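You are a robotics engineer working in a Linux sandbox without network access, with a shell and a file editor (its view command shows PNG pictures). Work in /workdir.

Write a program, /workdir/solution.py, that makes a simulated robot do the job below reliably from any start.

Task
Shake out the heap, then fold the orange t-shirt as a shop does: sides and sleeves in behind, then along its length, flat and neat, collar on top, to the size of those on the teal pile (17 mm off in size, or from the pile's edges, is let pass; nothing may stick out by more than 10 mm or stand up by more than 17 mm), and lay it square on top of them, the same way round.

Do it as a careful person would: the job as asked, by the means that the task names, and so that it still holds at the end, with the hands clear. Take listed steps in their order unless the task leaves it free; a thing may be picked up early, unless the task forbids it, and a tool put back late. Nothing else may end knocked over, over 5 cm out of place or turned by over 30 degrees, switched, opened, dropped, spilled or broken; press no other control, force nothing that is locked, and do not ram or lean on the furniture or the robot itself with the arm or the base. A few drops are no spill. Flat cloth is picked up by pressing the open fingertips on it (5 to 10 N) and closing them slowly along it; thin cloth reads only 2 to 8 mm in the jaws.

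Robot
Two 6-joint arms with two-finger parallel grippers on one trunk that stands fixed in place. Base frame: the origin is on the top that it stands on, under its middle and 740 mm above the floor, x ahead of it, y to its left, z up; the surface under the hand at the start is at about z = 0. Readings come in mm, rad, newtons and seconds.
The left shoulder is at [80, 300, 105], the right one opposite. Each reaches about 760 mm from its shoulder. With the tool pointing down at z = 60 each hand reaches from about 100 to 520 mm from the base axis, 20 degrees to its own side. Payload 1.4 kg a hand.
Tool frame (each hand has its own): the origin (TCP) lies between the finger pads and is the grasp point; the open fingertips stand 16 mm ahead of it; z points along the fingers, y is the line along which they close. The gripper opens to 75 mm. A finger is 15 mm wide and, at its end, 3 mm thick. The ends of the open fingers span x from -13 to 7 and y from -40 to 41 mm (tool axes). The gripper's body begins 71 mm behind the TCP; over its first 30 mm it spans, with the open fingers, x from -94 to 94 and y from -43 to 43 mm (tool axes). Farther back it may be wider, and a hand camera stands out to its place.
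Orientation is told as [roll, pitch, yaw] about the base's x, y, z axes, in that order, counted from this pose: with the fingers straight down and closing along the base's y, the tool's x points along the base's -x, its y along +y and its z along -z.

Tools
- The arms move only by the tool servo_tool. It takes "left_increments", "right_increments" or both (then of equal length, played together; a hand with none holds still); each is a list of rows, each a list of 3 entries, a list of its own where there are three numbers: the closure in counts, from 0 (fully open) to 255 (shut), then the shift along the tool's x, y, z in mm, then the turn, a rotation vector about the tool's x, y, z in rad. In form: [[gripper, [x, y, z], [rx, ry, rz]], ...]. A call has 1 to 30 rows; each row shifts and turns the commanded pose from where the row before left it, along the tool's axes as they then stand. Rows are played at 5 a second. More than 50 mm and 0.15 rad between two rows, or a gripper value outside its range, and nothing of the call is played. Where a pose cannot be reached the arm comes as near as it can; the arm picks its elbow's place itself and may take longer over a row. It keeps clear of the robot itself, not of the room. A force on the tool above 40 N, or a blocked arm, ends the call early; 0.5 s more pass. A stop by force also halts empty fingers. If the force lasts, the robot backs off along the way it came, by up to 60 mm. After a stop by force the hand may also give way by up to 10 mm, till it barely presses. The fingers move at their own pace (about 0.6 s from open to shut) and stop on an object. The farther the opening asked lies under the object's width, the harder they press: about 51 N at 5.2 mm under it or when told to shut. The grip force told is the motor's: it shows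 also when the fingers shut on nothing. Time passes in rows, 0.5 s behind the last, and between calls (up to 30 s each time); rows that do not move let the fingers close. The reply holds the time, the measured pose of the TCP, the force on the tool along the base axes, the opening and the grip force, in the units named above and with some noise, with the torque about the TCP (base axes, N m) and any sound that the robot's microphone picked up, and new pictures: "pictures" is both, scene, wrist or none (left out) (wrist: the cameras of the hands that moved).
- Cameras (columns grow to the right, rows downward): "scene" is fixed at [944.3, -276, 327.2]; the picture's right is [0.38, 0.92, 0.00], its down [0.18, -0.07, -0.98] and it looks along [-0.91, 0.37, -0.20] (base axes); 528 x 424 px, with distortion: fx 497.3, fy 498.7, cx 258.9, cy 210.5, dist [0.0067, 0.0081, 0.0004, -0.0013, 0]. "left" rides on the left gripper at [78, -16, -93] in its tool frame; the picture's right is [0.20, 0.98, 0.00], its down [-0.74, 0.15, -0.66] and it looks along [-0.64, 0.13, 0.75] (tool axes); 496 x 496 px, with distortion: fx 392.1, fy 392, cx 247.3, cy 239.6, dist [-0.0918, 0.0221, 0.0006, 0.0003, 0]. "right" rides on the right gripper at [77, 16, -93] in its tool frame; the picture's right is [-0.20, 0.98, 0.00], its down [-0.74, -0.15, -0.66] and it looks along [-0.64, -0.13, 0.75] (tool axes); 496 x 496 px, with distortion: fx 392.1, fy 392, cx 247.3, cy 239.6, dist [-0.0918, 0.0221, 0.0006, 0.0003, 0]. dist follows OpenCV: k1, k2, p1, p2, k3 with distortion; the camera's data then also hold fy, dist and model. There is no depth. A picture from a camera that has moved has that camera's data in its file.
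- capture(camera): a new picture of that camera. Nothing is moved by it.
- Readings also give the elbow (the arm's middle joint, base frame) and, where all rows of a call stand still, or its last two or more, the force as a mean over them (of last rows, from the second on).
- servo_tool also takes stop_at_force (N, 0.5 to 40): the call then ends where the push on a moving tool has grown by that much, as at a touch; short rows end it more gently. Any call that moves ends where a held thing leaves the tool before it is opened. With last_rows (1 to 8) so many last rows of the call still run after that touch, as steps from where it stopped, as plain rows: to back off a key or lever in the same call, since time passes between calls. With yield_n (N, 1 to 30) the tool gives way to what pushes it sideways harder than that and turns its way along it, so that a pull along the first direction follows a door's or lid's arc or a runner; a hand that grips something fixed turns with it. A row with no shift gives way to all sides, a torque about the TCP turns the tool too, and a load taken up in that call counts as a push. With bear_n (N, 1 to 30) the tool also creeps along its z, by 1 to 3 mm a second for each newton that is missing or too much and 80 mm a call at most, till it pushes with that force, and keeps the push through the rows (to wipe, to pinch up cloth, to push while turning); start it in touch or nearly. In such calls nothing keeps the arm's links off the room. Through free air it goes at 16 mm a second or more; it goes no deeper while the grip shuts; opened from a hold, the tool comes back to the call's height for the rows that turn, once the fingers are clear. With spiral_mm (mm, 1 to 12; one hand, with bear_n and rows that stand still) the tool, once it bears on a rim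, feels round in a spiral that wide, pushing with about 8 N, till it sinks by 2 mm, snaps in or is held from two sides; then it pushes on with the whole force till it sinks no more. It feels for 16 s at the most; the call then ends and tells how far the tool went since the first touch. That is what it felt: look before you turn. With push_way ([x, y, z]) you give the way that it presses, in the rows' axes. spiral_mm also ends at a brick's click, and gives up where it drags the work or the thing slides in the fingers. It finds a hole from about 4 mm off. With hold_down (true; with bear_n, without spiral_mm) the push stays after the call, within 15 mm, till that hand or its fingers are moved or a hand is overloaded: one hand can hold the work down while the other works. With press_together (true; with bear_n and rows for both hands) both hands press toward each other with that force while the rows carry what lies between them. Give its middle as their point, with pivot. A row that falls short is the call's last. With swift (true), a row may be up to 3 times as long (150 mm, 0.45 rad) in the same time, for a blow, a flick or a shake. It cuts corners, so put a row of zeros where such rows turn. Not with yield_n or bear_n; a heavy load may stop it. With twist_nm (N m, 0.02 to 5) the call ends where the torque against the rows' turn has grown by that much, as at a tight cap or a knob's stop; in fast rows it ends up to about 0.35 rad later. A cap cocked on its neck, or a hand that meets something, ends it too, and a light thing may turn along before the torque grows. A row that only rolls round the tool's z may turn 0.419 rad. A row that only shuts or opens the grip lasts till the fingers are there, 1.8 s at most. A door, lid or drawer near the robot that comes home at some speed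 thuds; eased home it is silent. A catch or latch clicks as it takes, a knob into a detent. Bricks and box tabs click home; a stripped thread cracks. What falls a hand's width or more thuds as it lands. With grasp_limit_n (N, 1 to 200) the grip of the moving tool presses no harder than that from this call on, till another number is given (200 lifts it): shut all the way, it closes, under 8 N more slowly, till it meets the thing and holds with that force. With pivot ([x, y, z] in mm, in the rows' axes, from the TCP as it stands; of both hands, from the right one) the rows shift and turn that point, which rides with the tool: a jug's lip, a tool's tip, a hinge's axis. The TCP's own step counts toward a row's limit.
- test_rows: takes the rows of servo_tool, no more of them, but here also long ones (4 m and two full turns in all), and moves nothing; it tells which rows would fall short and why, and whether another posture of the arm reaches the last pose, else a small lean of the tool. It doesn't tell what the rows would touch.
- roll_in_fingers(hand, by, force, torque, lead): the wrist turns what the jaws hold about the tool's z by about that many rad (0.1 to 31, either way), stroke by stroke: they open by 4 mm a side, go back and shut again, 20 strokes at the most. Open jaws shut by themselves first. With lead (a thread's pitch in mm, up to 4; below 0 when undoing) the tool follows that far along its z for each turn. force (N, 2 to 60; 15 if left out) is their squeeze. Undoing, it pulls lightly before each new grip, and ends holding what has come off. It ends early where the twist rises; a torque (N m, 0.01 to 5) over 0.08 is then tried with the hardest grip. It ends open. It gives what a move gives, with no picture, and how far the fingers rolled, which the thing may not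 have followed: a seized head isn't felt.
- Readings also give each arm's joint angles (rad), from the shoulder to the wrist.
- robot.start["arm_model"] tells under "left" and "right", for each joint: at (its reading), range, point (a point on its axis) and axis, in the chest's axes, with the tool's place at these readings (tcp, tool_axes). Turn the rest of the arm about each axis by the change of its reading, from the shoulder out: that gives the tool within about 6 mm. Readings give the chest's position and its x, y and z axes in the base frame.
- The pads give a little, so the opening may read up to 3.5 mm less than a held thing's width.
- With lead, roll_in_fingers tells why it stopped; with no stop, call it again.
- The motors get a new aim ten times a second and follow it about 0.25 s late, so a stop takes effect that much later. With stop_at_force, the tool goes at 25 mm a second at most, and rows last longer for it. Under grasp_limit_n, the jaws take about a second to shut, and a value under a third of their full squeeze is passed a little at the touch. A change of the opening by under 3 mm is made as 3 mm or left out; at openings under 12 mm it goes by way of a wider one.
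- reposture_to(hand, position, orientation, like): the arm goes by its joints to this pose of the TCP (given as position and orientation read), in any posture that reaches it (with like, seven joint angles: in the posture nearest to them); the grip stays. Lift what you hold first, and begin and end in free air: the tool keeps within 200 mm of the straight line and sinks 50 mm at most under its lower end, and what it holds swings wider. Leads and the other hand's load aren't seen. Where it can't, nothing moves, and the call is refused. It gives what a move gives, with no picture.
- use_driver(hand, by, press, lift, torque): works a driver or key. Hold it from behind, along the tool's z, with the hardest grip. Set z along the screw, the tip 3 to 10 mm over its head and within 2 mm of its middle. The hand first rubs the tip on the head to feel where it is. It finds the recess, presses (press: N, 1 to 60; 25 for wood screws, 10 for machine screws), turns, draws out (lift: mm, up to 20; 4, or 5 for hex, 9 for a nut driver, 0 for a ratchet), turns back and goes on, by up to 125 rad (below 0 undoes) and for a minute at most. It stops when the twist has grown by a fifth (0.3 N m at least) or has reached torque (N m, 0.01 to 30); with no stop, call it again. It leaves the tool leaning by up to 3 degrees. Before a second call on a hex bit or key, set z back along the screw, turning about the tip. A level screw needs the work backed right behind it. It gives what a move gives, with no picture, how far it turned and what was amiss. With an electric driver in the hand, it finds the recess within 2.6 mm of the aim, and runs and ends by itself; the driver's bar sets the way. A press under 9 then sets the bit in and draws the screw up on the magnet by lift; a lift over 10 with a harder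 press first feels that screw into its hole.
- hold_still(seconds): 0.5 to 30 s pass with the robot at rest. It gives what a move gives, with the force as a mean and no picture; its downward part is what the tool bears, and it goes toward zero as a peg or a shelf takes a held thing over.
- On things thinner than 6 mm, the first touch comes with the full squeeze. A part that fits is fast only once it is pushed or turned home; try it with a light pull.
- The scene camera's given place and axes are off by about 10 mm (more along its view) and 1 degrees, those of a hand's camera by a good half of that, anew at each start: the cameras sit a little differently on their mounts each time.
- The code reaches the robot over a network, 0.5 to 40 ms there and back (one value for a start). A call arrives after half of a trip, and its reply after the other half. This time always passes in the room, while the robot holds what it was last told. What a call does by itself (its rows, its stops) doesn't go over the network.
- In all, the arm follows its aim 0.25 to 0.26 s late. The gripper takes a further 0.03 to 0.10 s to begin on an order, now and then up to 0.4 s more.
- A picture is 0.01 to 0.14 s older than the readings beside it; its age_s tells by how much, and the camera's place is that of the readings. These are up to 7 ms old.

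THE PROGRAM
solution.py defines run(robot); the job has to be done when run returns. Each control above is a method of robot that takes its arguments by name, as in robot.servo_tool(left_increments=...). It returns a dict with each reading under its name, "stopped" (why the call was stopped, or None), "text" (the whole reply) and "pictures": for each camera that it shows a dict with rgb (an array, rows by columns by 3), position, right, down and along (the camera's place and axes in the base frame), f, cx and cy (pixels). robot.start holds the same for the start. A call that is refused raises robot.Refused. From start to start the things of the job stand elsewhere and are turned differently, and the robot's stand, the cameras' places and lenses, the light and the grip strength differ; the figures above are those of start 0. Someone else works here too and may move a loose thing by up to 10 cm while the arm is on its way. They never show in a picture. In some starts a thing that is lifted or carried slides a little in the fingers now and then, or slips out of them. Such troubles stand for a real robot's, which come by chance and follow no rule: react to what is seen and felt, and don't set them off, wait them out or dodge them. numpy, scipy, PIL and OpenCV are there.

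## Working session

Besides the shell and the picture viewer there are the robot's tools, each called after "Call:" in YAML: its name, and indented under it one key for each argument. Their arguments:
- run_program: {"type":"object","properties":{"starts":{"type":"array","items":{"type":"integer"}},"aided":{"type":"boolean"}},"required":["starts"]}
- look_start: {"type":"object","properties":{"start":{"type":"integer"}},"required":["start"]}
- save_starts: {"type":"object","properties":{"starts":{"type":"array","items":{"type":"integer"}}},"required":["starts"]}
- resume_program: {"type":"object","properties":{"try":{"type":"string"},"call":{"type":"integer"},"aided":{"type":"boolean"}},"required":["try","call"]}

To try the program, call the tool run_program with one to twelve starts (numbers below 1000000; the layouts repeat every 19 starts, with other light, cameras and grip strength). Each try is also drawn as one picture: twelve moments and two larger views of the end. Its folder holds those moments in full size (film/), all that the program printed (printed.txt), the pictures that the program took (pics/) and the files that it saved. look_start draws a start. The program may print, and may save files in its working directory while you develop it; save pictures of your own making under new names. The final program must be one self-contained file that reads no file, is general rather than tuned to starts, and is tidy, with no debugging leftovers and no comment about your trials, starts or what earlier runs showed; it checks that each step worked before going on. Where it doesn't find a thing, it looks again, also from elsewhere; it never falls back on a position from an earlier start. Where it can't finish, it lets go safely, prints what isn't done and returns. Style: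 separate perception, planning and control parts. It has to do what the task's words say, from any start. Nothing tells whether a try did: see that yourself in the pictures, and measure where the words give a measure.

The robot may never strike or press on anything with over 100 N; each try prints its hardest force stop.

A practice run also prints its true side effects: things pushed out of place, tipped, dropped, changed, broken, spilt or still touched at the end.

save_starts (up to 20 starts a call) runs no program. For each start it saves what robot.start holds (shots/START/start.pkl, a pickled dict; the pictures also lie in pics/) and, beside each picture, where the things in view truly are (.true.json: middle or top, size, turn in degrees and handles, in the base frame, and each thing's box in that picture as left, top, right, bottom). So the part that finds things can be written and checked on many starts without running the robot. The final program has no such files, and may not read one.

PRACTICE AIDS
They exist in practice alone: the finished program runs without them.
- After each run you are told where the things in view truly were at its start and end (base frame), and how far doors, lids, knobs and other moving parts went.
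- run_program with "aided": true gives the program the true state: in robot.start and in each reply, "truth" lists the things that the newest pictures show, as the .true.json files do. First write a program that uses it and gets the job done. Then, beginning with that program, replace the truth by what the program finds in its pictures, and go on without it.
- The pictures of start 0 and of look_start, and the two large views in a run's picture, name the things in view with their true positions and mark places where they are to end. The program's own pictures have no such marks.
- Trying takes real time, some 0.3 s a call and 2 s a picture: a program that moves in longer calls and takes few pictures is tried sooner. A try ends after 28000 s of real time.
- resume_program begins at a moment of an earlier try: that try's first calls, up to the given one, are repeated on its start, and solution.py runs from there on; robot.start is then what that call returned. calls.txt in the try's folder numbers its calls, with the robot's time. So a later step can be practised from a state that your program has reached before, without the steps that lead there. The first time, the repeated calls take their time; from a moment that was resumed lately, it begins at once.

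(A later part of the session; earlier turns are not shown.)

```bash
cd /workdir && cat src/e_skills.py src/f_job.py
```

```text
class Hands:
    """What the hands do to cloth: pinch, scoop, let go, pat and slide."""
    FEASIBLE = 110.0

    def __init__(self, driver, eyes):
        self.driver, self.eyes, self.postures = driver, eyes, driver.postures
        self.flipped, self.bias = (), {}

    def paths(self, courses, start=None):
        """Joint paths along goals, with the fingers' order and the corrections found for this move."""
        fitted = {hand: [(goal.flipped() if hand in self.flipped else goal).shifted(self.bias[hand]) for goal in course]
                  for hand, course in courses.items()}
        return self.postures.follow(fitted, start or self.driver.aim)[0]

    def move(self, courses, push=0.0):
        """Follow goals, pressing down with so many newtons. Returns whether that ran to its end."""
        arms = self.driver.arms
        return self.driver.play({hand: [(arms[hand].pressing(q, push), opening) for q, opening in path]
                                 for hand, path in self.paths(courses).items()})

    def glide(self, first, second, steps):
        return self.move(goals_of({hand: first[hand].toward(second[hand], steps) + [second[hand]] for hand in first}))

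    def correct(self, goals, axes=(1, 1, 0)):
        """Aim the next moves off by most of what the hands now miss these goals by."""
        for hand, goal in goals.items():
            self.bias[hand] = self.bias[hand] + 0.7 * np.clip(goal.tip - self.driver.pose(hand)[0], -12, 12) * axes

    def prepare(self, outline, height=70.0):
        """Choose the postures for a move and park the idle hand. Returns the readings above its beginning."""
        self.eyes.park(*(hand for hand in HANDS if hand not in outline))
        cost, q, self.flipped = self.postures.search(outline, self.driver.aim)
        if cost > self.FEASIBLE:
            raise Trouble("the arms cannot reach")
        self.bias = {hand: np.zeros(3) for hand in HANDS}
        rising = {hand: [course[0].shifted(z * UP) for z in (height / 2, height)] for hand, course in outline.items()}
        return {hand: path[-1][0] for hand, path in self.paths(rising, {**self.driver.aim, **q}).items()}

    def begin(self, outline, height=70.0):
        """Bring the hands to hover over the beginning of a move."""
        first = {hand: course[0] for hand, course in outline.items()}
        lowest = height + min(goal.tip[2] for goal in first.values())
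        if not self.driver.travel(self.prepare(outline, height), {hand: goal.opening for hand, goal in first.items()}, lowest):
            raise Trouble("the way was blocked")

    def descend(self, goals, last=14.0):
        """Come down to just over these goals, and take out what the hands miss them by."""
        arrived = self.move({hand: [goal.shifted(z * UP) for z in (45, 30, last, last)] for hand, goal in goals.items()})
        self.correct(goals)
        return arrived

    def holding(self, thinnest, thickest=np.inf, hands=HANDS):
        return all(thinnest < self.driver.width(hand) < thickest for hand in hands)

    def pinch(self, hand, grip):
        """Press the open fingertips on the cloth and close them slowly. Returns where the inner one landed."""
        self.descend({hand: grip(1.0)})
        self.move({hand: [grip(1.0)]})
        self.move({hand: [grip(1.0)] * 2}, 7.0)
        outward = unit(grip(1.0).tip - grip(0.0).tip)
        landed = self.driver.pose(hand)[0] - outward * self.driver.width(hand) / 2
        self.move({hand: [grip(share).shifted(-8 * outward) for share in (*np.linspace(1, 0, 7)[1:], 0)]}, 7.0)
        return landed[:2]

    def nip(self, fold):
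        """Stand the outer fingers on the table beside the cloth's edges, close them over those, and lift a little."""
        shut = {hand: replace(jaws.moved(-6), opening=0.0) for hand, jaws in fold.open.items()}
        return (self.descend({hand: jaws.goal() for hand, jaws in fold.open.items()})
                and self.move(goals_of({hand: [jaws.moved(0, 6), jaws, jaws] for hand, jaws in fold.open.items()}), 0.5)
                and self.move(goals_of({hand: jaws.toward(shut[hand], 6) + [shut[hand]]
                                        for hand, jaws in fold.open.items()}), 1.0)
                and self.glide(shut, fold.held, 3))

    def scoop(self, carry):
        """Slide the lower fingers under the packet's sides, close the upper ones down on it, and lift a little."""
        def course(poses):
            return goals_of({hand: [pose[hand] for pose in poses] for hand in HANDS})

        going_in = [carry.scooping(share) for share in (0, *np.linspace(0, 1, 8), 1)]
        closing = [carry.scooping(1, 0, share) for share in (*np.linspace(1, 0, 8)[1:], 0)]
        return (self.descend({hand: jaws.goal() for hand, jaws in going_in[0].items()}, 10.0)
                and self.move(course(going_in), 0.5) and self.move(course(closing), 2.0)
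                and self.glide(carry.scooping(1, 3, 0), carry.held, 4))

    def slip_out(self, poses, out=45.0, rise=6.0):
        """Open the upper fingers and draw the lower ones out from under the cloth's sides."""
        courses = {}
        for hand, jaws in poses.items():
            wide = replace(jaws.opened(26.0), care=1.0)
            away = replace(wide, u=wide.u - out * np.sin(wide.toe + wide.skew), v=wide.v + out * np.cos(wide.toe + wide.skew),
                           z=wide.z + rise)
            courses[hand] = jaws.toward(wide, 2) + [wide] + wide.toward(away, 6) + away.toward(away.moved(5, 70), 2)
        self.move(goals_of(courses))

    def let_go(self, hand, way):
        """Open a pinch and draw the fingers back out of the cloth."""
        driver = self.driver
        driver.play({hand: driver.still(hand, 2, 34.0)})
        back = driver.aimed(hand)[0] + lifted(30 * way, 15)
        driver.follow({hand: driver.straight(hand, back, 4) + driver.straight(hand, back + 50 * UP, 1)})

    def pat(self, points, z, height, force=6.0):
        """Press the cloth flat at these points, with the hand that reaches them best."""
        driver, options = self.driver, []
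        for hand in HANDS:
            arm, stands, total = driver.arms[hand], [], 0.0
            for point in points:
                goal = Goal(lifted(point, z), [(TOOL_Y, cross(UP, lifted(unit(point - arm.foot), 0)), 60), (TOOL_Z, -UP, 20)])
                q, miss, cost = self.postures.solve({hand: goal}, {hand: arm.seed(point, 0.0)}, stay=1.0)
                total += min(10 * miss + cost, 100)
                if 10 * miss + cost < 40:
                    stands.append((goal.tip, q[hand]))
            options.append((total, hand, stands))
        _, hand, stands = min(options, key=lambda option: option[0])
        arm, path = driver.arms[hand], []
        for tip, low in stands:
            tool = arm.true_pose(low)[1]
            wishes = [(TOOL_Y, tool[:, 1], 60), (TOOL_Z, tool[:, 2], 20)]
            near, middle, top = (self.postures.solve({hand: Goal(tip + up * UP, wishes)}, {hand: low})[0][hand]
                                 for up in (6, 0.45 * height, height))
            press = arm.pressing(low, force)
            path += [(q, 20.0) for q in (top, top, middle, near, press, press, middle, top)]
        self.eyes.park(other_hand(hand))
        if path and driver.travel({hand: path[0][0]}, {hand: 20.0}, z + height + 25):
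            driver.play({hand: path})

    def slide(self, slide, force):
        """Press on the cloth and take it along over the table."""
        self.begin(slide.outline())
        steps = int(max(np.linalg.norm(slide.end.origin - slide.start.origin) / 12,
                        abs(slide.end.angle - slide.start.angle) * slide.radius / 12)) + 2
        courses = slide.courses(steps)
        if (self.descend({hand: course[0] for hand, course in courses.items()}, 25.0)
                and self.move({hand: [course[0].shifted(8 * UP)] for hand, course in courses.items()})):
            self.move({hand: course[:1] + course + course[-1:] for hand, course in courses.items()}, force)
        self.rise(*courses)

    def rise(self, *hands, opening=None):
        """Stop pressing and go straight up."""
        driver = self.driver
        tips = {hand: driver.pose(hand)[0] for hand in hands}
        driver.follow({hand: [goal for up in (5, 12, 35, 75) for goal in driver.straight(hand, tip + up * UP, 1, opening)]
                       for hand, tip in tips.items()})

    def put_down(self):
        """Lower what the hands may hold, open them and go clear."""
        driver = self.driver
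        tips = {hand: driver.aimed(hand)[0] for hand in HANDS if driver.opening[hand] < 5}
        if tips:
            driver.follow({hand: driver.straight(hand, lifted(tip, min(tip[2], PILE_TOP + 25)), 8) for hand, tip in tips.items()})
            driver.play({hand: driver.still(hand, 3, 30.0) for hand in tips})
            driver.follow({hand: driver.straight(hand, driver.aimed(hand)[0] - 45 * driver.aimed(hand)[1][:, 2], 5) for hand in tips})
            self.rise(*tips)
        self.eyes.park(*HANDS)


# ---------------------------------------------------------------- the job

class Job:
    """The steps in their order. Each looks first, has a few tries, and checks what it did."""
    TRIES = 3

    def __init__(self, robot):
        self.driver = Driver(robot)
        self.eyes = Eyes(self.driver)
        self.hands = Hands(self.driver, self.eyes)
        self.postures = self.driver.postures
        self.room = self.pile = None
        self.shirt, self.folded = None, []      # the shirt's frame and its folded sides, till it is folded in half
        self.packet = self.toes = None

    def steps(self):
        return [("finding the shirt and the pile", self.survey),
                ("laying the shirt out within reach", self.spread_out),
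                *(("folding in a side and its sleeve", lambda side=side: self.fold_side(side)) for side in SideFold.ORDER),
                ("folding the shirt along its length", self.fold_in_half),
                ("turning it the same way round as the pile", self.turn_packet),
                ("laying it on the pile", self.lay_on_pile),
                ("flattening it square on the pile", self.finish)]

    # ---- looking

    def survey(self):
        """Look over the table, find the flat shirt and calibrate both arms on it; then find the pile."""
        arms, views = self.driver.arms, []
        for _ in range(self.TRIES):
            views += self.eyes.sweep()
            shirt, _, _ = match_outline(whole_table(views, CLOTH_Z), OUTLINE, np.radians(np.arange(-180, 180, 4)))
            if shirt is not None:
                corners = shirt.world([[410, 140], [410, -140], [120, 190], [120, -190]])
                views += self.eyes.study("right", corners) + self.eyes.study("left", corners)
                self.shirt, misfit = calibrate(arms, views, self.eyes.learn_fingers(views), shirt)
                if misfit < 3.0:
                    break
                for arm in arms.values():
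                    arm.errors = Arm.USUAL
                views = []
        else:
            raise Trouble("no orange shirt was found lying open")
        self.room = Room(arms, self.shirt)
        self.find_pile(rough_pile(views))

    def find_pile(self, guess):
        for _ in range(self.TRIES):
            guess = guess or rough_pile(self.eyes.sweep())
            if guess is not None:
                views = self.eyes.look_round(guess.origin)
                self.pile = fit_pile(views, guess)
                if self.pile and np.linalg.norm(self.pile.frame.origin - guess.origin) < 30:
                    self.room.set_pile(self.pile)
                    self.postures.obstacles = pile_as_balls(self.pile)
                    return
                guess = rough_pile(views)
        raise Trouble("the teal pile was not found")

    def find_cloth(self, guess, outline, z):
        """Look at the cloth where it should be, and farther afield if it isn't all there. Returns frame and views."""
        low, high = outline.min(0), outline.max(0)
        middle, spread = (low + high) / 2, np.maximum((high - low) / 2 - [110, 170], [0, 0])
        spots = [middle + spread * way for way in ([-1, -1], [1, -1], [1, 1], [-1, 1])[:4 if spread[1] else 2]]
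        angles, frame = guess.angle + np.radians(np.arange(-40, 41, 4)), guess
        for _ in range(self.TRIES):
            views = self.eyes.look_over(frame.world(spots))
            found, agreement, cover = match_outline(whole_table(views, z), outline, angles)
            if agreement > 0.8 and cover > 0.65 and np.linalg.norm(found.world(middle) - frame.world(middle)) < 50:
                return found, views
            if found is None:
                found = match_outline(whole_table(self.eyes.sweep(), z), outline, angles)[0]
            frame = found or frame
        raise Trouble("the shirt does not lie as it should")

    def find_shirt(self):
        frame, views = self.find_cloth(self.shirt, shirt_outline(self.folded), CLOTH_Z)
        self.shirt = refit(views, frame, self.folded)
        return views

    def find_strip(self):
        """The shirt with both sides folded in, as wide as it is at the shoulders."""
        points = cloth_points(self.find_shirt(), self.shirt, 5.5)
        strip = fit_piece(points, self.shirt.angle)
        low, high = side_edges(points, strip.collar, [CollarFold.GRIP_U + 4])[0]
        aside = (low + high) / 2
        return Piece(strip.frame.at([0, aside / 2], -aside / strip.length), strip.length, high - low)

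    def find_packet(self):
        frame, views = self.find_cloth(self.packet.frame, self.packet.outline, 12.0)
        views += [self.eyes.look_at(other_hand(self.eyes.handiest(frame.origin)), frame.origin)]
        self.packet = fit_piece(cloth_points(views, frame, 12.0), frame.angle)

    # ---- bringing the cloth within reach

    def slide_to(self, piece, end, z, force):
        """Slide a piece to another frame, or half way there if no hand can do that. Returns the frame it went to."""
        for goal in (end, piece.frame.toward(end, 2)[1]):
            slide = plan_slide(self.postures, piece, goal, z)
            if slide:
                self.hands.slide(slide, force)
                return goal
        raise Trouble("no hand can slide the shirt")

    def place_shirt(self, strains):
        """Slide the open shirt to where these moves are easy. Returns False if there is no such place."""
        for _ in range(self.TRIES):
            if worst_strain(strains, self.postures, self.shirt, 12.0) < 12.0:
                break
            outline = shirt_outline(self.folded)
            place = self.room.best_place(self.shirt, outline, np.linspace(-0.3, 0.3, 7), np.arange(-160, 161, 20), strains, 20.0)
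            if place is None or np.abs(place.world(outline) - self.shirt.world(outline)).max() < 25:
                return place is not None
            low, high = np.clip([outline.min(0), outline.max(0)], [0, -166], [434, 166])
            middle = (low + high) / 2
            self.shirt = self.slide_to(Piece(self.shirt.at(middle), *(high - low)), place.at(middle), CLOTH_Z, 6.0).at(-middle)
            self.find_shirt()
        return True

    def spread_out(self):
        """Put the shirt where all its folds can be made, or else both side folds."""
        self.find_shirt()
        sides = [side_strain(side) for side in SideFold.ORDER]
        self.place_shirt(sides + [collar_strain(436.0, 178.0, 201.0)]) or self.place_shirt(sides)

    def place_strip(self):
        """Slide the strip to where both hands can fold it."""
        for _ in range(self.TRIES):
            strip = self.find_strip()
            strains = [collar_strain(strip.length, strip.width)]
            now = worst_strain(strains, self.postures, strip.frame, 300.0)
            place = now > 10 and self.room.best_place(strip.frame, strip.outline, np.linspace(-0.9, 0.9, 13),
                                                      np.arange(-200, 201, 25), strains, min(45.0, now - 8))
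            if not place:
                return strip
            self.shirt = self.slide_to(strip, place, 8.0, 7.0).at(strip.frame.local(self.shirt.origin))
        return self.find_strip()

    # ---- folding

    def fold_side(self, side):
        fold = SideFold(side)
        for attempt in range(self.TRIES):
            if attempt:
                self.find_shirt()
            self.place_shirt([side_strain(side)])
            if self.take_sleeve_over(fold) and self.press_side(fold):
                return
        raise Trouble("the sleeve could not be taken over")

    def take_sleeve_over(self, fold):
        driver, hands, shirt = self.driver, self.hands, self.shirt
        hand = fold.plan(self.postures, shirt, hands.FEASIBLE)[1]
        view, = self.eyes.look_from(hands.prepare({hand: fold.outline(shirt)}, 55.0))
        sleeve, agreement = find_part([view], shirt, fold.sleeve, 75, 24, 0.2, cell=1.0)
        if agreement < 0.5:
            return False
        landed = hands.pinch(hand, lambda share_open: fold.grip(sleeve, share_open))
        tip, tool = driver.pose(hand)
        if not hands.holding(1.0, hands=[hand]):
            hands.rise(hand, opening=20.0)
            return False
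        dragged = Frame(shirt.origin + tip[:2] - landed, shirt.angle)
        driver.follow({hand: fold.course(dragged, sleeve, tool, tip[:2], sleeve.local(landed), 16)})
        hands.let_go(hand, -fold.onward @ shirt.axes)
        return True

    def press_side(self, fold):
        """Check the new fold and pat it flat. Returns False if the side still lies open."""
        side, stations = fold.side, np.linspace(25, 415, 8)
        views = self.eyes.look_over(self.shirt.world([[110, 20 * side], [340, 20 * side]]))
        self.shirt = refit(views, self.shirt, self.folded + [side])
        edge = side * side_edges(cloth_points(views, self.shirt, 8.0), self.shirt, stations)[:, int(side > 0)]
        if edge.max() > fold.line + 45:
            return False
        self.folded.append(side)
        along = np.c_[stations, np.polyval(np.polyfit(stations, edge, 1), stations) - 12][::-1]
        spots = np.vstack([along, [[100, 15], [120, -35], [160, -5]]]) * [1, side]
        self.hands.pat(self.shirt.world(spots), CLOTH_Z, 35.0 + 10 * len(self.folded))
        return True

    def fold_in_half(self):
        hands = self.hands
        for _ in range(self.TRIES):
            strip = self.place_strip()
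            fold = CollarFold(strip)
            hands.begin(fold.outline())
            if hands.nip(fold) and hands.holding(1.0):
                break
            hands.slip_out(fold.held)
        else:
            raise Trouble("the shoulders could not be taken")
        arch = fold.arch(32)
        if not hands.move(goals_of(arch)):
            raise Trouble("the arms were stopped over the fold")
        hands.slip_out({hand: course[-1] for hand, course in arch.items()})
        self.packet = Piece(strip.frame.at([strip.length / 2 - 90, 0], np.pi), 226.0, strip.width + 4)
        self.find_packet()
        if abs(self.packet.length - self.pile.length) > 45:
            raise Trouble("the fold did not halve the shirt")
        hands.pat(self.packet.frame.world(in_pairs([[-30, 58], [10, 58], [50, 58]])), 8.0, 55.0)
        self.find_packet()

    # ---- stacking

    def turn_packet(self):
        """Turn the packet on the table till its collar is toward the robot and both hands can carry it."""
        for left in range(self.TRIES + 1, -1, -1):
            packet = self.packet
            if self.toes is None:
                turned = replace(packet, frame=Frame(packet.frame.origin, self.pile.frame.angle / 4 - 0.45))
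                self.toes = Carry.best_toes(Postures(self.driver.arms), turned, self.pile)
            if self.toes is None:
                raise Trouble("the pile is out of reach")
            strains = [carry_strain(packet, self.pile, self.toes)]
            now = worst_strain(strains, self.postures, packet.frame, 300.0)
            place = now > 25 and left and self.room.best_place(
                packet.frame, packet.outline, wrap(np.arange(-0.75, 0.35, 0.15) - packet.frame.angle),
                np.arange(-120, 121, 30), [tolerant(strains[0], 0.1)], min(80.0, now - 15))
            if not place:
                return
            beyond = place.at([0, 0], 0.06 * (place.angle - packet.frame.angle))    # the cloth lags behind the fingers
            self.packet = replace(packet, frame=self.slide_to(packet, beyond, 8.0, 8.0))
            self.find_packet()

    def lay_on_pile(self):
        hands = self.hands
        for attempt in range(self.TRIES):
            self.find_pile(self.pile.frame)
            self.find_packet()
            self.turn_packet()
            carry = Carry(self.driver.arms, self.packet, self.pile, self.toes)
            hands.begin(carry.outline())
            if hands.scoop(carry) and hands.holding(3.5 if attempt < self.TRIES - 1 else 1.0):
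                break
            hands.slip_out(carry.held)
        else:
            raise Trouble("the folded shirt could not be taken up")
        hands.bias = {hand: np.zeros(3) for hand in HANDS}
        low, up = carry.slack(carry.held, 65.0), carry.slack(carry.held, carry.HEIGHT)
        over, near = carry.slack(carry.laid, carry.HEIGHT), carry.slack(carry.laid, PILE_TOP + 60)
        for first, second, steps in ((carry.held, low, 6), (low, up, 6), (up, over, 20), (over, near, 5)):
            if not hands.glide(first, second, steps) or not hands.holding(1.0):
                raise Trouble("the folded shirt was lost on the way")
        hands.correct({hand: jaws.goal() for hand, jaws in near.items()}, (1, 1, 1))
        hands.glide(near, carry.laid, 6)
        laid, short = dict(carry.laid), carry.short_hand()
        if short:                           # it lets go first, and the other one draws the shirt the rest of the way
            hands.slip_out({short: laid.pop(short)})
            square = {hand: carry.square[hand] for hand in laid}
            hands.glide(laid, square, 5)
            laid = square
        hands.slip_out(laid)

    def finish(self):
        """Pat the shirt flat. Pats come in pairs and keep off its edges, where they would work it off the pile."""
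        pile, spots = self.pile, [[30, 55], [-10, 55], [-50, 55], [70, 55], [30, 20]]
        for _ in range(self.TRIES):
            self.hands.pat(pile.frame.world(in_pairs(spots)), PILE_TOP + 10, 60.0)
            views = self.eyes.look_round(pile.frame.origin)
            bumps = peaks(height_map(views, pile.frame, np.arange(PILE_TOP, PILE_TOP + 56, 1.5)), PILE_TOP + 31, 24.0)
            if len(bumps) == 0:
                break
            spots = np.clip(bumps[:4, :2], [-80, -58], [80, 58])
        self.eyes.park(*HANDS)
        uv = footprint(views, pile.frame, ORANGE, np.arange(PILE_TOP + 6, PILE_TOP + 30, 4))
        if len(uv) < 5000:
            raise Trouble("the shirt does not lie on the pile")
        beyond = np.r_[-uv.min(0), uv.max(0)] - np.tile([pile.length, pile.width], 2) / 2
        print("The shirt lies on the pile, %.0f by %.0f mm; its edges are at most %.0f mm off the pile's."
              % (*np.ptp(uv, axis=0), np.abs(beyond).max()))
        if np.abs(beyond).max() > 17:
            raise Trouble("the shirt does not lie square")


def run(robot):
    job = Job(robot)
    steps = job.steps()
    for number, (_, step) in enumerate(steps):
        try:
            step()
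        except (Trouble, robot.Refused) as trouble:
            print(f"Stopped: {trouble}. Not done: " + "; ".join(name for name, _ in steps[number:]) + ".")
            job.hands.put_down()
            return
```

```bash
cd /workdir && cat src/x_dev.py; cat dev/mk.sh dev/e31.py dev/e30.py dev/r.sh dev/v.py dev/ed.py; python3 dev/layouts.py
```

```text
# ================================================================ DEV OVERLAY
import pickle, time, os, sys, re, traceback
np.set_printoptions(precision=1, suppress=True, linewidth=200)
T0 = time.time()
LOG = open('log.txt', 'w')
START = int(re.findall(r'start(\d+)', os.getcwd())[-1]) if 'start' in os.getcwd() else -1
NCALL, PICS, JOB = [0], set(), [None]
def say(*a):
    print(*a, file=LOG, flush=True)
def things(reply, name='orange'):
    t = reply.get('truth') or []
    t = t['things'] if isinstance(t, dict) else t
    return [x for x in t if name in x['name']]
def fmt(f):
    if isinstance(f, Piece): return fmt(f.frame) + ' %.0fx%.0f' % (f.length, f.width)
    return '(%.0f,%.0f,%.2f)' % (*f.origin, f.angle) if isinstance(f, Frame) else str(f)
def callers(n=5):
    f, out = sys._getframe(2), []
    while f and len(out) < n:
        if f.f_code.co_name not in ('wrapped', '<listcomp>', '<lambda>', 'play'): out.append(f.f_code.co_name)
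        f = f.f_back
    return out
_play = Driver.play
def play(self, paths, pictures='none', *a, **k):
    who = callers()
    if pictures == 'none' and who[0] != 'travel' and PICS & set(who[:4]): pictures = 'both'
    ok = _play(self, paths, pictures, *a, **k)
    r = self.reply
    for h in paths:
        p, R = self.pose(h); c, _ = self.aimed(h)
        say(f"  [{NCALL[0]}] {'<'.join(who[:3]):28s} t={r['clock']:.1f} real={time.time()-T0:.0f} {h[0]} aim{c} off{p-c} z{np.round(R[:,2]*100).astype(int)} F{np.array(r[h+'_wrist_force'])} e={self.joints(h)[2]:.2f} w={r[h+'_gripper_width']}", '' if ok else 'FAIL %s %s' % (r['stopped'], [x for x in r['text'].split('\n') if 'reach' in x]))
    teal = [np.array(x['centre'][:2]) for x in things(r, 'teal') if x['centre'][2] > 20]
    if teal:
        if 'teal' in LAST and np.linalg.norm(teal[0] - LAST['teal']) > 1.5: say('R   TEAL MOVED', NCALL[0], '<'.join(who[:3]), teal[0] - LAST['teal'])
        LAST['teal'] = teal[0]
    if not ok: say('R FAIL', NCALL[0], '<'.join(who[:3]), r['stopped'], [x for x in r['text'].split('\n') if 'reach' in x])
    return ok
Driver.play = play
class Counted:
    def __init__(s, r): s.r = r; s.start = r.start; s.Refused = r.Refused
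    def __getattr__(s, n):
        def f(*a, **k):
            NCALL[0] += 1
            return getattr(s.r, n)(*a, **k)
        return f
def tell(frame, tag):
    for x in things(JOB[0].driver.reply):
        say('R  ', tag, 'own', np.c_[frame.local(np.array(x['own_corners'])), np.array(x['own_corners'])[:, 2]].round().astype(int).tolist(), 'neck', frame.local(x['neck']).round(), 'top', x['top_z'], 'open', x['lies_open'])
def draw(views, frame, name, z=8, ur=(-60, 500), vr=(-300, 300), us=(0, 217, 434)):
    t = TopView(views, frame, ur, vr, z, 1.0); im = t.rgb.copy()
    for v in (-94.5, 94.5): im[::6, int(v - vr[0])] = (0, 0, 255)
    for u in us: im[int(u - ur[0]), ::6] = (0, 0, 255)
    cv2.imwrite(name + '.png', im[..., ::-1])
def draw_piece(views, frame, name, z): draw(views, frame, name, z, (-180, 180), (-170, 170), (-114.5, 114.5))
def after(owner, name, fn):
    old = owner[name] if isinstance(owner, dict) else getattr(owner, name)
    def wrapped(*a, **k):
        r = old(*a, **k); fn(r, *a, **k); return r
    owner.__setitem__(name, wrapped) if isinstance(owner, dict) else setattr(owner, name, wrapped)
G = globals(); LAST = {}
def W(): return [JOB[0].driver.width(h) for h in HANDS]
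def keep(name, views):
    pickle.dump([(v.rgb, v.labels, v.lens, v.distortion, v.camera()) for v in views], open(name + '.pkl', 'wb'))
def _shirt(r, job):
    say('R shirt', NCALL[0], fmt(job.shirt), job.folded, [tuple(e) for e in side_edges(cloth_points(r, job.shirt, 6), job.shirt, (20, 60, 120, 200, 280, 350, 420)).astype(int).tolist()] if job.folded else '')
    draw(r, job.shirt, 'v%03d_shirt' % NCALL[0], 5); tell(job.shirt, 'shirt')
def _packet(r, job):
    say('R packet', NCALL[0], fmt(job.packet)); draw_piece(LAST['pts'], job.packet.frame, 'v%03d_packet' % NCALL[0], 15); tell(job.packet.frame, 'packet')
def _pile(r, views, frame):
    say('R pile', NCALL[0], fmt(r), [(r.frame.local(x['centre']).round().tolist(), round(float(np.degrees(wrap(np.radians(x['yaw'] - 90) - r.frame.angle))), 1)) for x in things(JOB[0].driver.reply, 'teal')] if r else '')
    if r: draw_piece(views, r.frame, 'v_pile', 36); keep('pile', views)
def extent(p, name):
    rows = [p[np.abs(p[:, 0] - u) < 4, 1] for u in (-85, -60, -30, 0, 40, 85)]; cols = [p[np.abs(p[:, 1] - v) < 4, 0] for v in (-70, 0, 70)]
    c, s, a = cv2.minAreaRect(np.float32(p)); a = (a + 45) % 90 - 45
    say('R', name, 'box u', p[:, 0].min(), p[:, 0].max(), 'v', p[:, 1].min(), p[:, 1].max(), 'rect', np.round(c), np.round(sorted(s)), round(a, 1), 'sides', [(int(r.min()), int(r.max())) for r in rows if len(r)], 'ends', [(int(r.min()), int(r.max())) for r in cols if len(r)])
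def _foot(r, views, frame, label, *a):
    if label == ORANGE and len(r):
        extent(r, 'FINAL'); draw_piece(views, frame, 'v%03d_final' % NCALL[0], 60); tell(frame, 'final'); keep('final', views)
after(Job, 'find_shirt', _shirt); after(Job, 'find_packet', _packet); after(G, 'fit_pile', _pile); after(G, 'footprint', _foot)
def _height(r, views, frame, zs):
    col = np.zeros((260, 230), np.uint8)
    for u, v, z in r: col[int(u + 130):int(u + 132), int(v + 115):int(v + 117)] = np.clip((z - zs[0] - 3) / 45 * 255, 1, 255)
    im = cv2.applyColorMap(col, cv2.COLORMAP_TURBO); im[col == 0] = 0
    cv2.imwrite('h%03d.png' % NCALL[0], np.vstack([TopView(views, frame, (-130, 130), (-115, 115), zs[0] + 22, 1.0).rgb[..., ::-1], im])); keep('h%03d' % NCALL[0], views)
    say('R   height', NCALL[0], len(r), len(r) and np.percentile(r[:, 2], [5, 50, 95, 99.5, 100]), peaks(r, 0, 24)[:3].round().astype(int).tolist(), 'true', [x['top_z'] for x in things(JOB[0].driver.reply)])
after(G, 'height_map', _height)
after(G, 'cloth_points', lambda r, views, *a: LAST.update(pts=views))
after(Job, 'find_strip', lambda r, job: say('R strip', fmt(r)))
after(G, 'match_outline', lambda r, *a: say('   match', fmt(r[0]), round(r[1], 2), round(r[2], 2)))
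after(G, 'find_part', lambda r, v, shirt, *a, **k: say('R   sleeve', shirt.local(r[0].world(a[0])) - a[0], round(r[0].angle - shirt.angle, 2), round(r[1], 2)))
after(G, 'calibrate', lambda r, *a: say('R calibrated', fmt(r[0]), round(r[1], 2)))
after(G, 'plan_slide', lambda r, p, piece, end, z: say('R slide', NCALL[0], fmt(piece.frame), '->', fmt(end), r and {h: (p.round().tolist(), round(l, 1)) for h, (p, l) in r.presses.items()}))
after(Hands, 'pinch', lambda r, *a: say('R   pinch', NCALL[0], W())); after(Hands, 'nip', lambda r, *a: say('R   nip', NCALL[0], r, W()))
after(Hands, 'scoop', lambda r, h, c: say('R   scoop', NCALL[0], r, W(), JOB[0].toes))
after(Hands, 'prepare', lambda r, h, o, *a: say('R   plan', callers()[1:3], round(h.postures.search(o, h.driver.aim)[0]), h.flipped))
def side_views(piece, z, name):
    job = JOB[0]; d = job.driver; ims = []
    for frame, side, far in ((piece.frame, -1, piece.width / 2), (piece.frame.at([0, 0], np.pi / 2), 1, piece.length / 2), (piece.frame, 1, piece.width / 2)):
        opts = []
        for h in HANDS:
            for u in (-100, 100):
                g = Jaws(frame, side, u, far + 110, z + 45, 1.4, toe=-np.sign(u) * 0, opening=75.).goal()
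                for gg in (g, g.flipped()):
                    for c, q, fl in d.postures.beginnings(h, [gg], 25):
                        tip, tool = d.arms[h].true_pose(q); eye = tip + tool @ job.eyes.mount[h][0]; ax = tool @ job.eyes.mount[h][1]
                        loc = ax.T @ (lifted(piece.frame.origin, z) - eye); opts.append((abs(loc[1] / loc[2] + .25) + c / 100, h, q))
        if opts and min(o[0] for o in opts) < .6:
            _, h, q = min(opts, key=lambda o: o[0]); job.eyes.park(other_hand(h)); d.travel({h: q}, {h: 75.}, z + 130, 'wrist')
            ims.append(np.rot90(d.reply['pictures'][h]['rgb'], 1 if d.pose(h)[1][2, 1] > 0 else -1)); job.hands.rise(h); job.eyes.park(h)
    if ims: cv2.imwrite(name + '.png', np.hstack(ims)[..., ::-1])
_survey = Job.survey
def survey(job):
    f = f'/workdir/cache/{START}.pkl'
    if not os.path.exists(f):
        _survey(job); pickle.dump((job.driver.robot.start, {h: job.driver.arms[h].errors for h in HANDS}, (job.shirt.origin, job.shirt.angle), job.eyes.fingers), open(f, 'wb')); return
    _, e, sh, job.eyes.fingers = pickle.load(open(f, 'rb'))
    for h in HANDS: job.driver.arms[h].errors = e[h]
    job.shirt = Frame(*sh); job.room = Room(job.driver.arms, job.shirt); job.eyes.park(*HANDS)
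    exec(open('/workdir/dev/layouts.py').read().split('if __name__')[0], LAST); p = LAST['L'][START % 19][1]
    job.find_pile(Frame(np.array(p['centre'][:2]), np.radians(p['yaw'] - 90)))
Job.survey = survey
def state(job): return dict(start=job.driver.robot.start, errors={h: job.driver.arms[h].errors for h in HANDS}, fingers=job.eyes.fingers, shirt=(job.shirt.origin, job.shirt.angle), folded=list(job.folded), table=job.room.table, toes=job.toes, **{k: v and (v.frame.origin, v.frame.angle, v.length, v.width) for k, v in (('pile', job.pile), ('packet', job.packet))})
HOOKS, RESUME, STOP = {}, None, 99
def run(robot):
    r, first = Counted(robot), 0
    if robot.start['clock'] > 0:
        s = pickle.load(open(f'/workdir/runs/{RESUME[0]}/state{RESUME[1]}.pkl', 'rb')); first = RESUME[1]; r.start = s['start']
    job = JOB[0] = Job(r); d = job.driver
    if first:
        d.reply = robot.start; job.eyes.fingers = s['fingers']; job.shirt = Frame(*s['shirt']); job.folded = s['folded']; job.toes = s['toes']
        for h in HANDS: d.arms[h].errors = s['errors'][h]; d.take_up(h); d.opening[h] = d.width(h)
        job.pile, job.packet = (v and Piece(Frame(v[0], v[1]), v[2], v[3]) for v in (s['pile'], s['packet']))
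        job.room = Room(d.arms, job.shirt); job.room.table = s['table']; job.room.set_pile(job.pile); d.postures.obstacles = pile_as_balls(job.pile)
    HOOKS.get('init', lambda j: 0)(job)
    for k, (name, step) in list(enumerate(job.steps()))[first:STOP]:
        if k: pickle.dump(state(job), open(f'state{k}.pkl', 'wb'))
        say('R == step', k, name, 'at call', NCALL[0], 't', round(d.reply['clock']), 'real', round(time.time() - T0))
        try:
            step(); HOOKS.get(k, lambda j: 0)(job)
        except Exception as e:
            say('R TROUBLE', repr(e), '' if isinstance(e, Trouble) else traceback.format_exc()); print('TROUBLE', repr(e)); job.hands.put_down(); return
#!/bin/bash
cd /workdir; F="src/a_head.py src/b_percept.py src/b2_plan.py src/b3_moves.py src/b4_room.py src/c_control.py src/e_skills.py src/f_job.py"
if [ $# -gt 0 ]; then cat $F src/x_dev.py "$@" > solution.py; else cat $F > solution.py; fi; python3 -m py_compile solution.py; date

PICS |= {'let_go', 'lay_on_pile', 'scoop'}

RESUME = ('033_start16', 2); STOP = 3
_follow = Driver.follow
def follow(self, courses, pictures="none", **options):
    if callers()[0] != 'take_sleeve_over': return _follow(self, courses, pictures, **options)
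    (h, c), = courses.items()
    self.play({h: self.still(h)}, 'both')
    for k in range(0, 16, 2):
        _follow(self, {h: c[k:k + 2]}, 'both')
        sh = JOB[0].shirt; tip, tool = self.pose(h); A = np.eye(3); A[:2, :2] = sh.axes
        say('R   tip', np.r_[sh.local(tip), tip[2]], 'y', A @ tool[:, 1] * 100, 'z', A @ tool[:, 2] * 100, 'q', self.joints(h) * 100, self.width(h))
Driver.follow = follow
PICS.add('let_go')
#!/bin/bash
# usage: dev/r.sh RUN [pattern to drop]
for d in /workdir/runs/$1_start*; do echo "=== $d"; grep ^R $d/log.txt | grep -vE "== step|${2:-zzzz}" | sed 's/np.float64//g; s/^R //' | cut -c1-260; done; date
import sys,glob
from PIL import Image,ImageDraw
# per run: last strip, first packet, last packet, final
runs=[d for a in sys.argv[1:] for d in sorted(glob.glob(f'/workdir/runs/{a}*'))]
H=330; W=Image.new('RGB',(4*340-60,H*len(runs)))
for r,d in enumerate(runs):
    sh=sorted(glob.glob(d+'/v*_shirt.png')); pk=sorted(glob.glob(d+'/v*_packet.png')); fi=sorted(glob.glob(d+'/v*_final.png'))
    x=0
    for k,f in enumerate([sh[-1:] ,pk[:1],pk[-1:],fi[-1:]]):
        w=280 if k==0 else 340
        if f:
            im=Image.open(f[0]).convert('RGB')
            im=im.crop((150,20,450,520)).resize((198,H),Image.LANCZOS) if k==0 else im.crop((20,35,320,325)).resize((340,H),Image.LANCZOS)
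            ImageDraw.Draw(im).text((3,3),d.split('/')[-1]+' '+f[0].split('/')[-1][:4],fill=(255,255,0)); W.paste(im,(x,r*H))
        x+=200 if k==0 else 340
W=W.crop((0,0,1220,W.height))
if len(runs)>4:
    h=H*((len(runs)+1)//2); V=Image.new('RGB',(2440,h)); V.paste(W.crop((0,0,1220,h)),(0,0)); V.paste(W.crop((0,h,1220,2*h)),(1220,0)); W=V.resize((1952,int(h*.8)),Image.LANCZOS)
W.save('/workdir/tmp.png')
def sub(f,a,b,n=1):
    f='/workdir/src/'+f; s=open(f).read(); assert s.count(a)>=1,(f,a); open(f,'w').write(s.replace(a,b) if n==0 else s.replace(a,b,n))
def between(f,a,b,new):
    f='/workdir/src/'+f; s=open(f).read(); i=s.index(a); j=s.index(b,i) if b else len(s); open(f,'w').write(s[:i]+new+s[j:])
 0 neck [88. 53.] ang   -12 | pile [335. 462.]  -14 collar 251 fold 408 left 391 right 262 | R collar 807 fold 830 left 904 right 717
 1 neck [ 99. -95.] ang     3 | pile [360. 358.]  -18 collar 213 fold 409 left 361 right 273 | R collar 719 fold 745 left 817 right 630
 2 neck [ 85. -32.] ang     2 | pile [337. 416.]  -14 collar 220 fold 398 left 364 right 255 | R collar 762 fold 790 left 861 right 675
 3 neck [ 256. -502.] ang    45 | pile [250.  57.]   42 collar 336 fold 321 left 215 right 402 | R collar 300 fold 513 left 445 right 383
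 4 neck [ 88. -35.] ang     1 | pile [257. 483.]  -19 collar 238 fold 338 left 355 right 191 | R collar 825 fold 806 left 901 right 714
 5 neck [74.  0.] ang     2 | pile [352. 366.]    2 collar 189 fold 412 left 330 right 297 | R collar 686 fold 783 left 813 right 644
 6 neck [ 94. -74.] ang     0 | pile [396. 424.]   -1 collar 255 fold 466 left 402 right 336 | R collar 759 fold 851 left 885 right 713
 7 neck [73. 37.] ang    -5 | pile [357. 452.]  -11 collar 254 fold 429 left 399 right 285 | R collar 796 fold 837 left 901 right 716
 8 neck [98. 29.] ang    -9 | pile [388. 449.]  -24 collar 297 fold 444 left 435 right 297 | R collar 826 fold 825 left 912 right 724
 9 neck [75. 24.] ang    -4 | pile [272. 439.]   35 collar 140 fold 367 left 268 right 273 | R collar 684 fold 860 left 831 right 713
10 neck [  95. -104.] ang     9 | pile [302. 387.]  -27 collar 197 fold 345 left 332 right 199 | R collar 752 fold 722 left 822 right 635
11 neck [ 98. -86.] ang    -0 | pile [375. 354.]   20 collar 208 fold 432 left 317 right 349 | R collar 649 fold 811 left 794 right 664
12 neck [92. 14.] ang    -6 | pile [400. 511.]  -17 collar 336 fold 483 left 475 right 335 | R collar 875 fold 898 left 973 right 786
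13 neck [102. -46.] ang    -5 | pile [292. 377.]  -12 collar 157 fold 348 left 303 right 213 | R collar 711 fold 738 left 809 right 622
14 neck [ 131. -165.] ang     3 | pile [386. 287.]    8 collar 215 fold 439 left 323 right 355 | R collar 610 fold 746 left 749 right 599
15 neck [ 83. -57.] ang     4 | pile [339. 419.]   32 collar 192 fold 416 left 303 right 331 | R collar 683 fold 865 left 831 right 719
16 neck [ 354. -511.] ang    58 | pile [219.  76.]   60 collar 338 fold 250 left 193 right 362 | R collar 295 fold 522 left 430 right 407
17 neck [79. -3.] ang     1 | pile [344. 417.]  -18 collar 232 fold 401 left 375 right 256 | R collar 772 fold 787 left 865 right 677
18 neck [ 343. -491.] ang    55 | pile [215.  96.]   41 collar 287 fold 273 left 163 right 350 | R collar 329 fold 529 left 476 right 391
```

```bash
cd /workdir && python3 dev/v.py 039 && ls runs/039_start0 | head -50
```

```text
calls.txt
film
film.png
final.pkl
h138.pkl
h138.png
h146.pkl
h146.png
h154.pkl
h154.png
log.txt
pics
pile.pkl
printed.txt
solution.py
state1.pkl
state2.pkl
state3.pkl
state4.pkl
state5.pkl
state6.pkl
state7.pkl
v037_shirt.png
v075_shirt.png
v088_packet.png
v096_packet.png
v108_packet.png
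v117_packet.png
v155_final.png
v_pile.png
```

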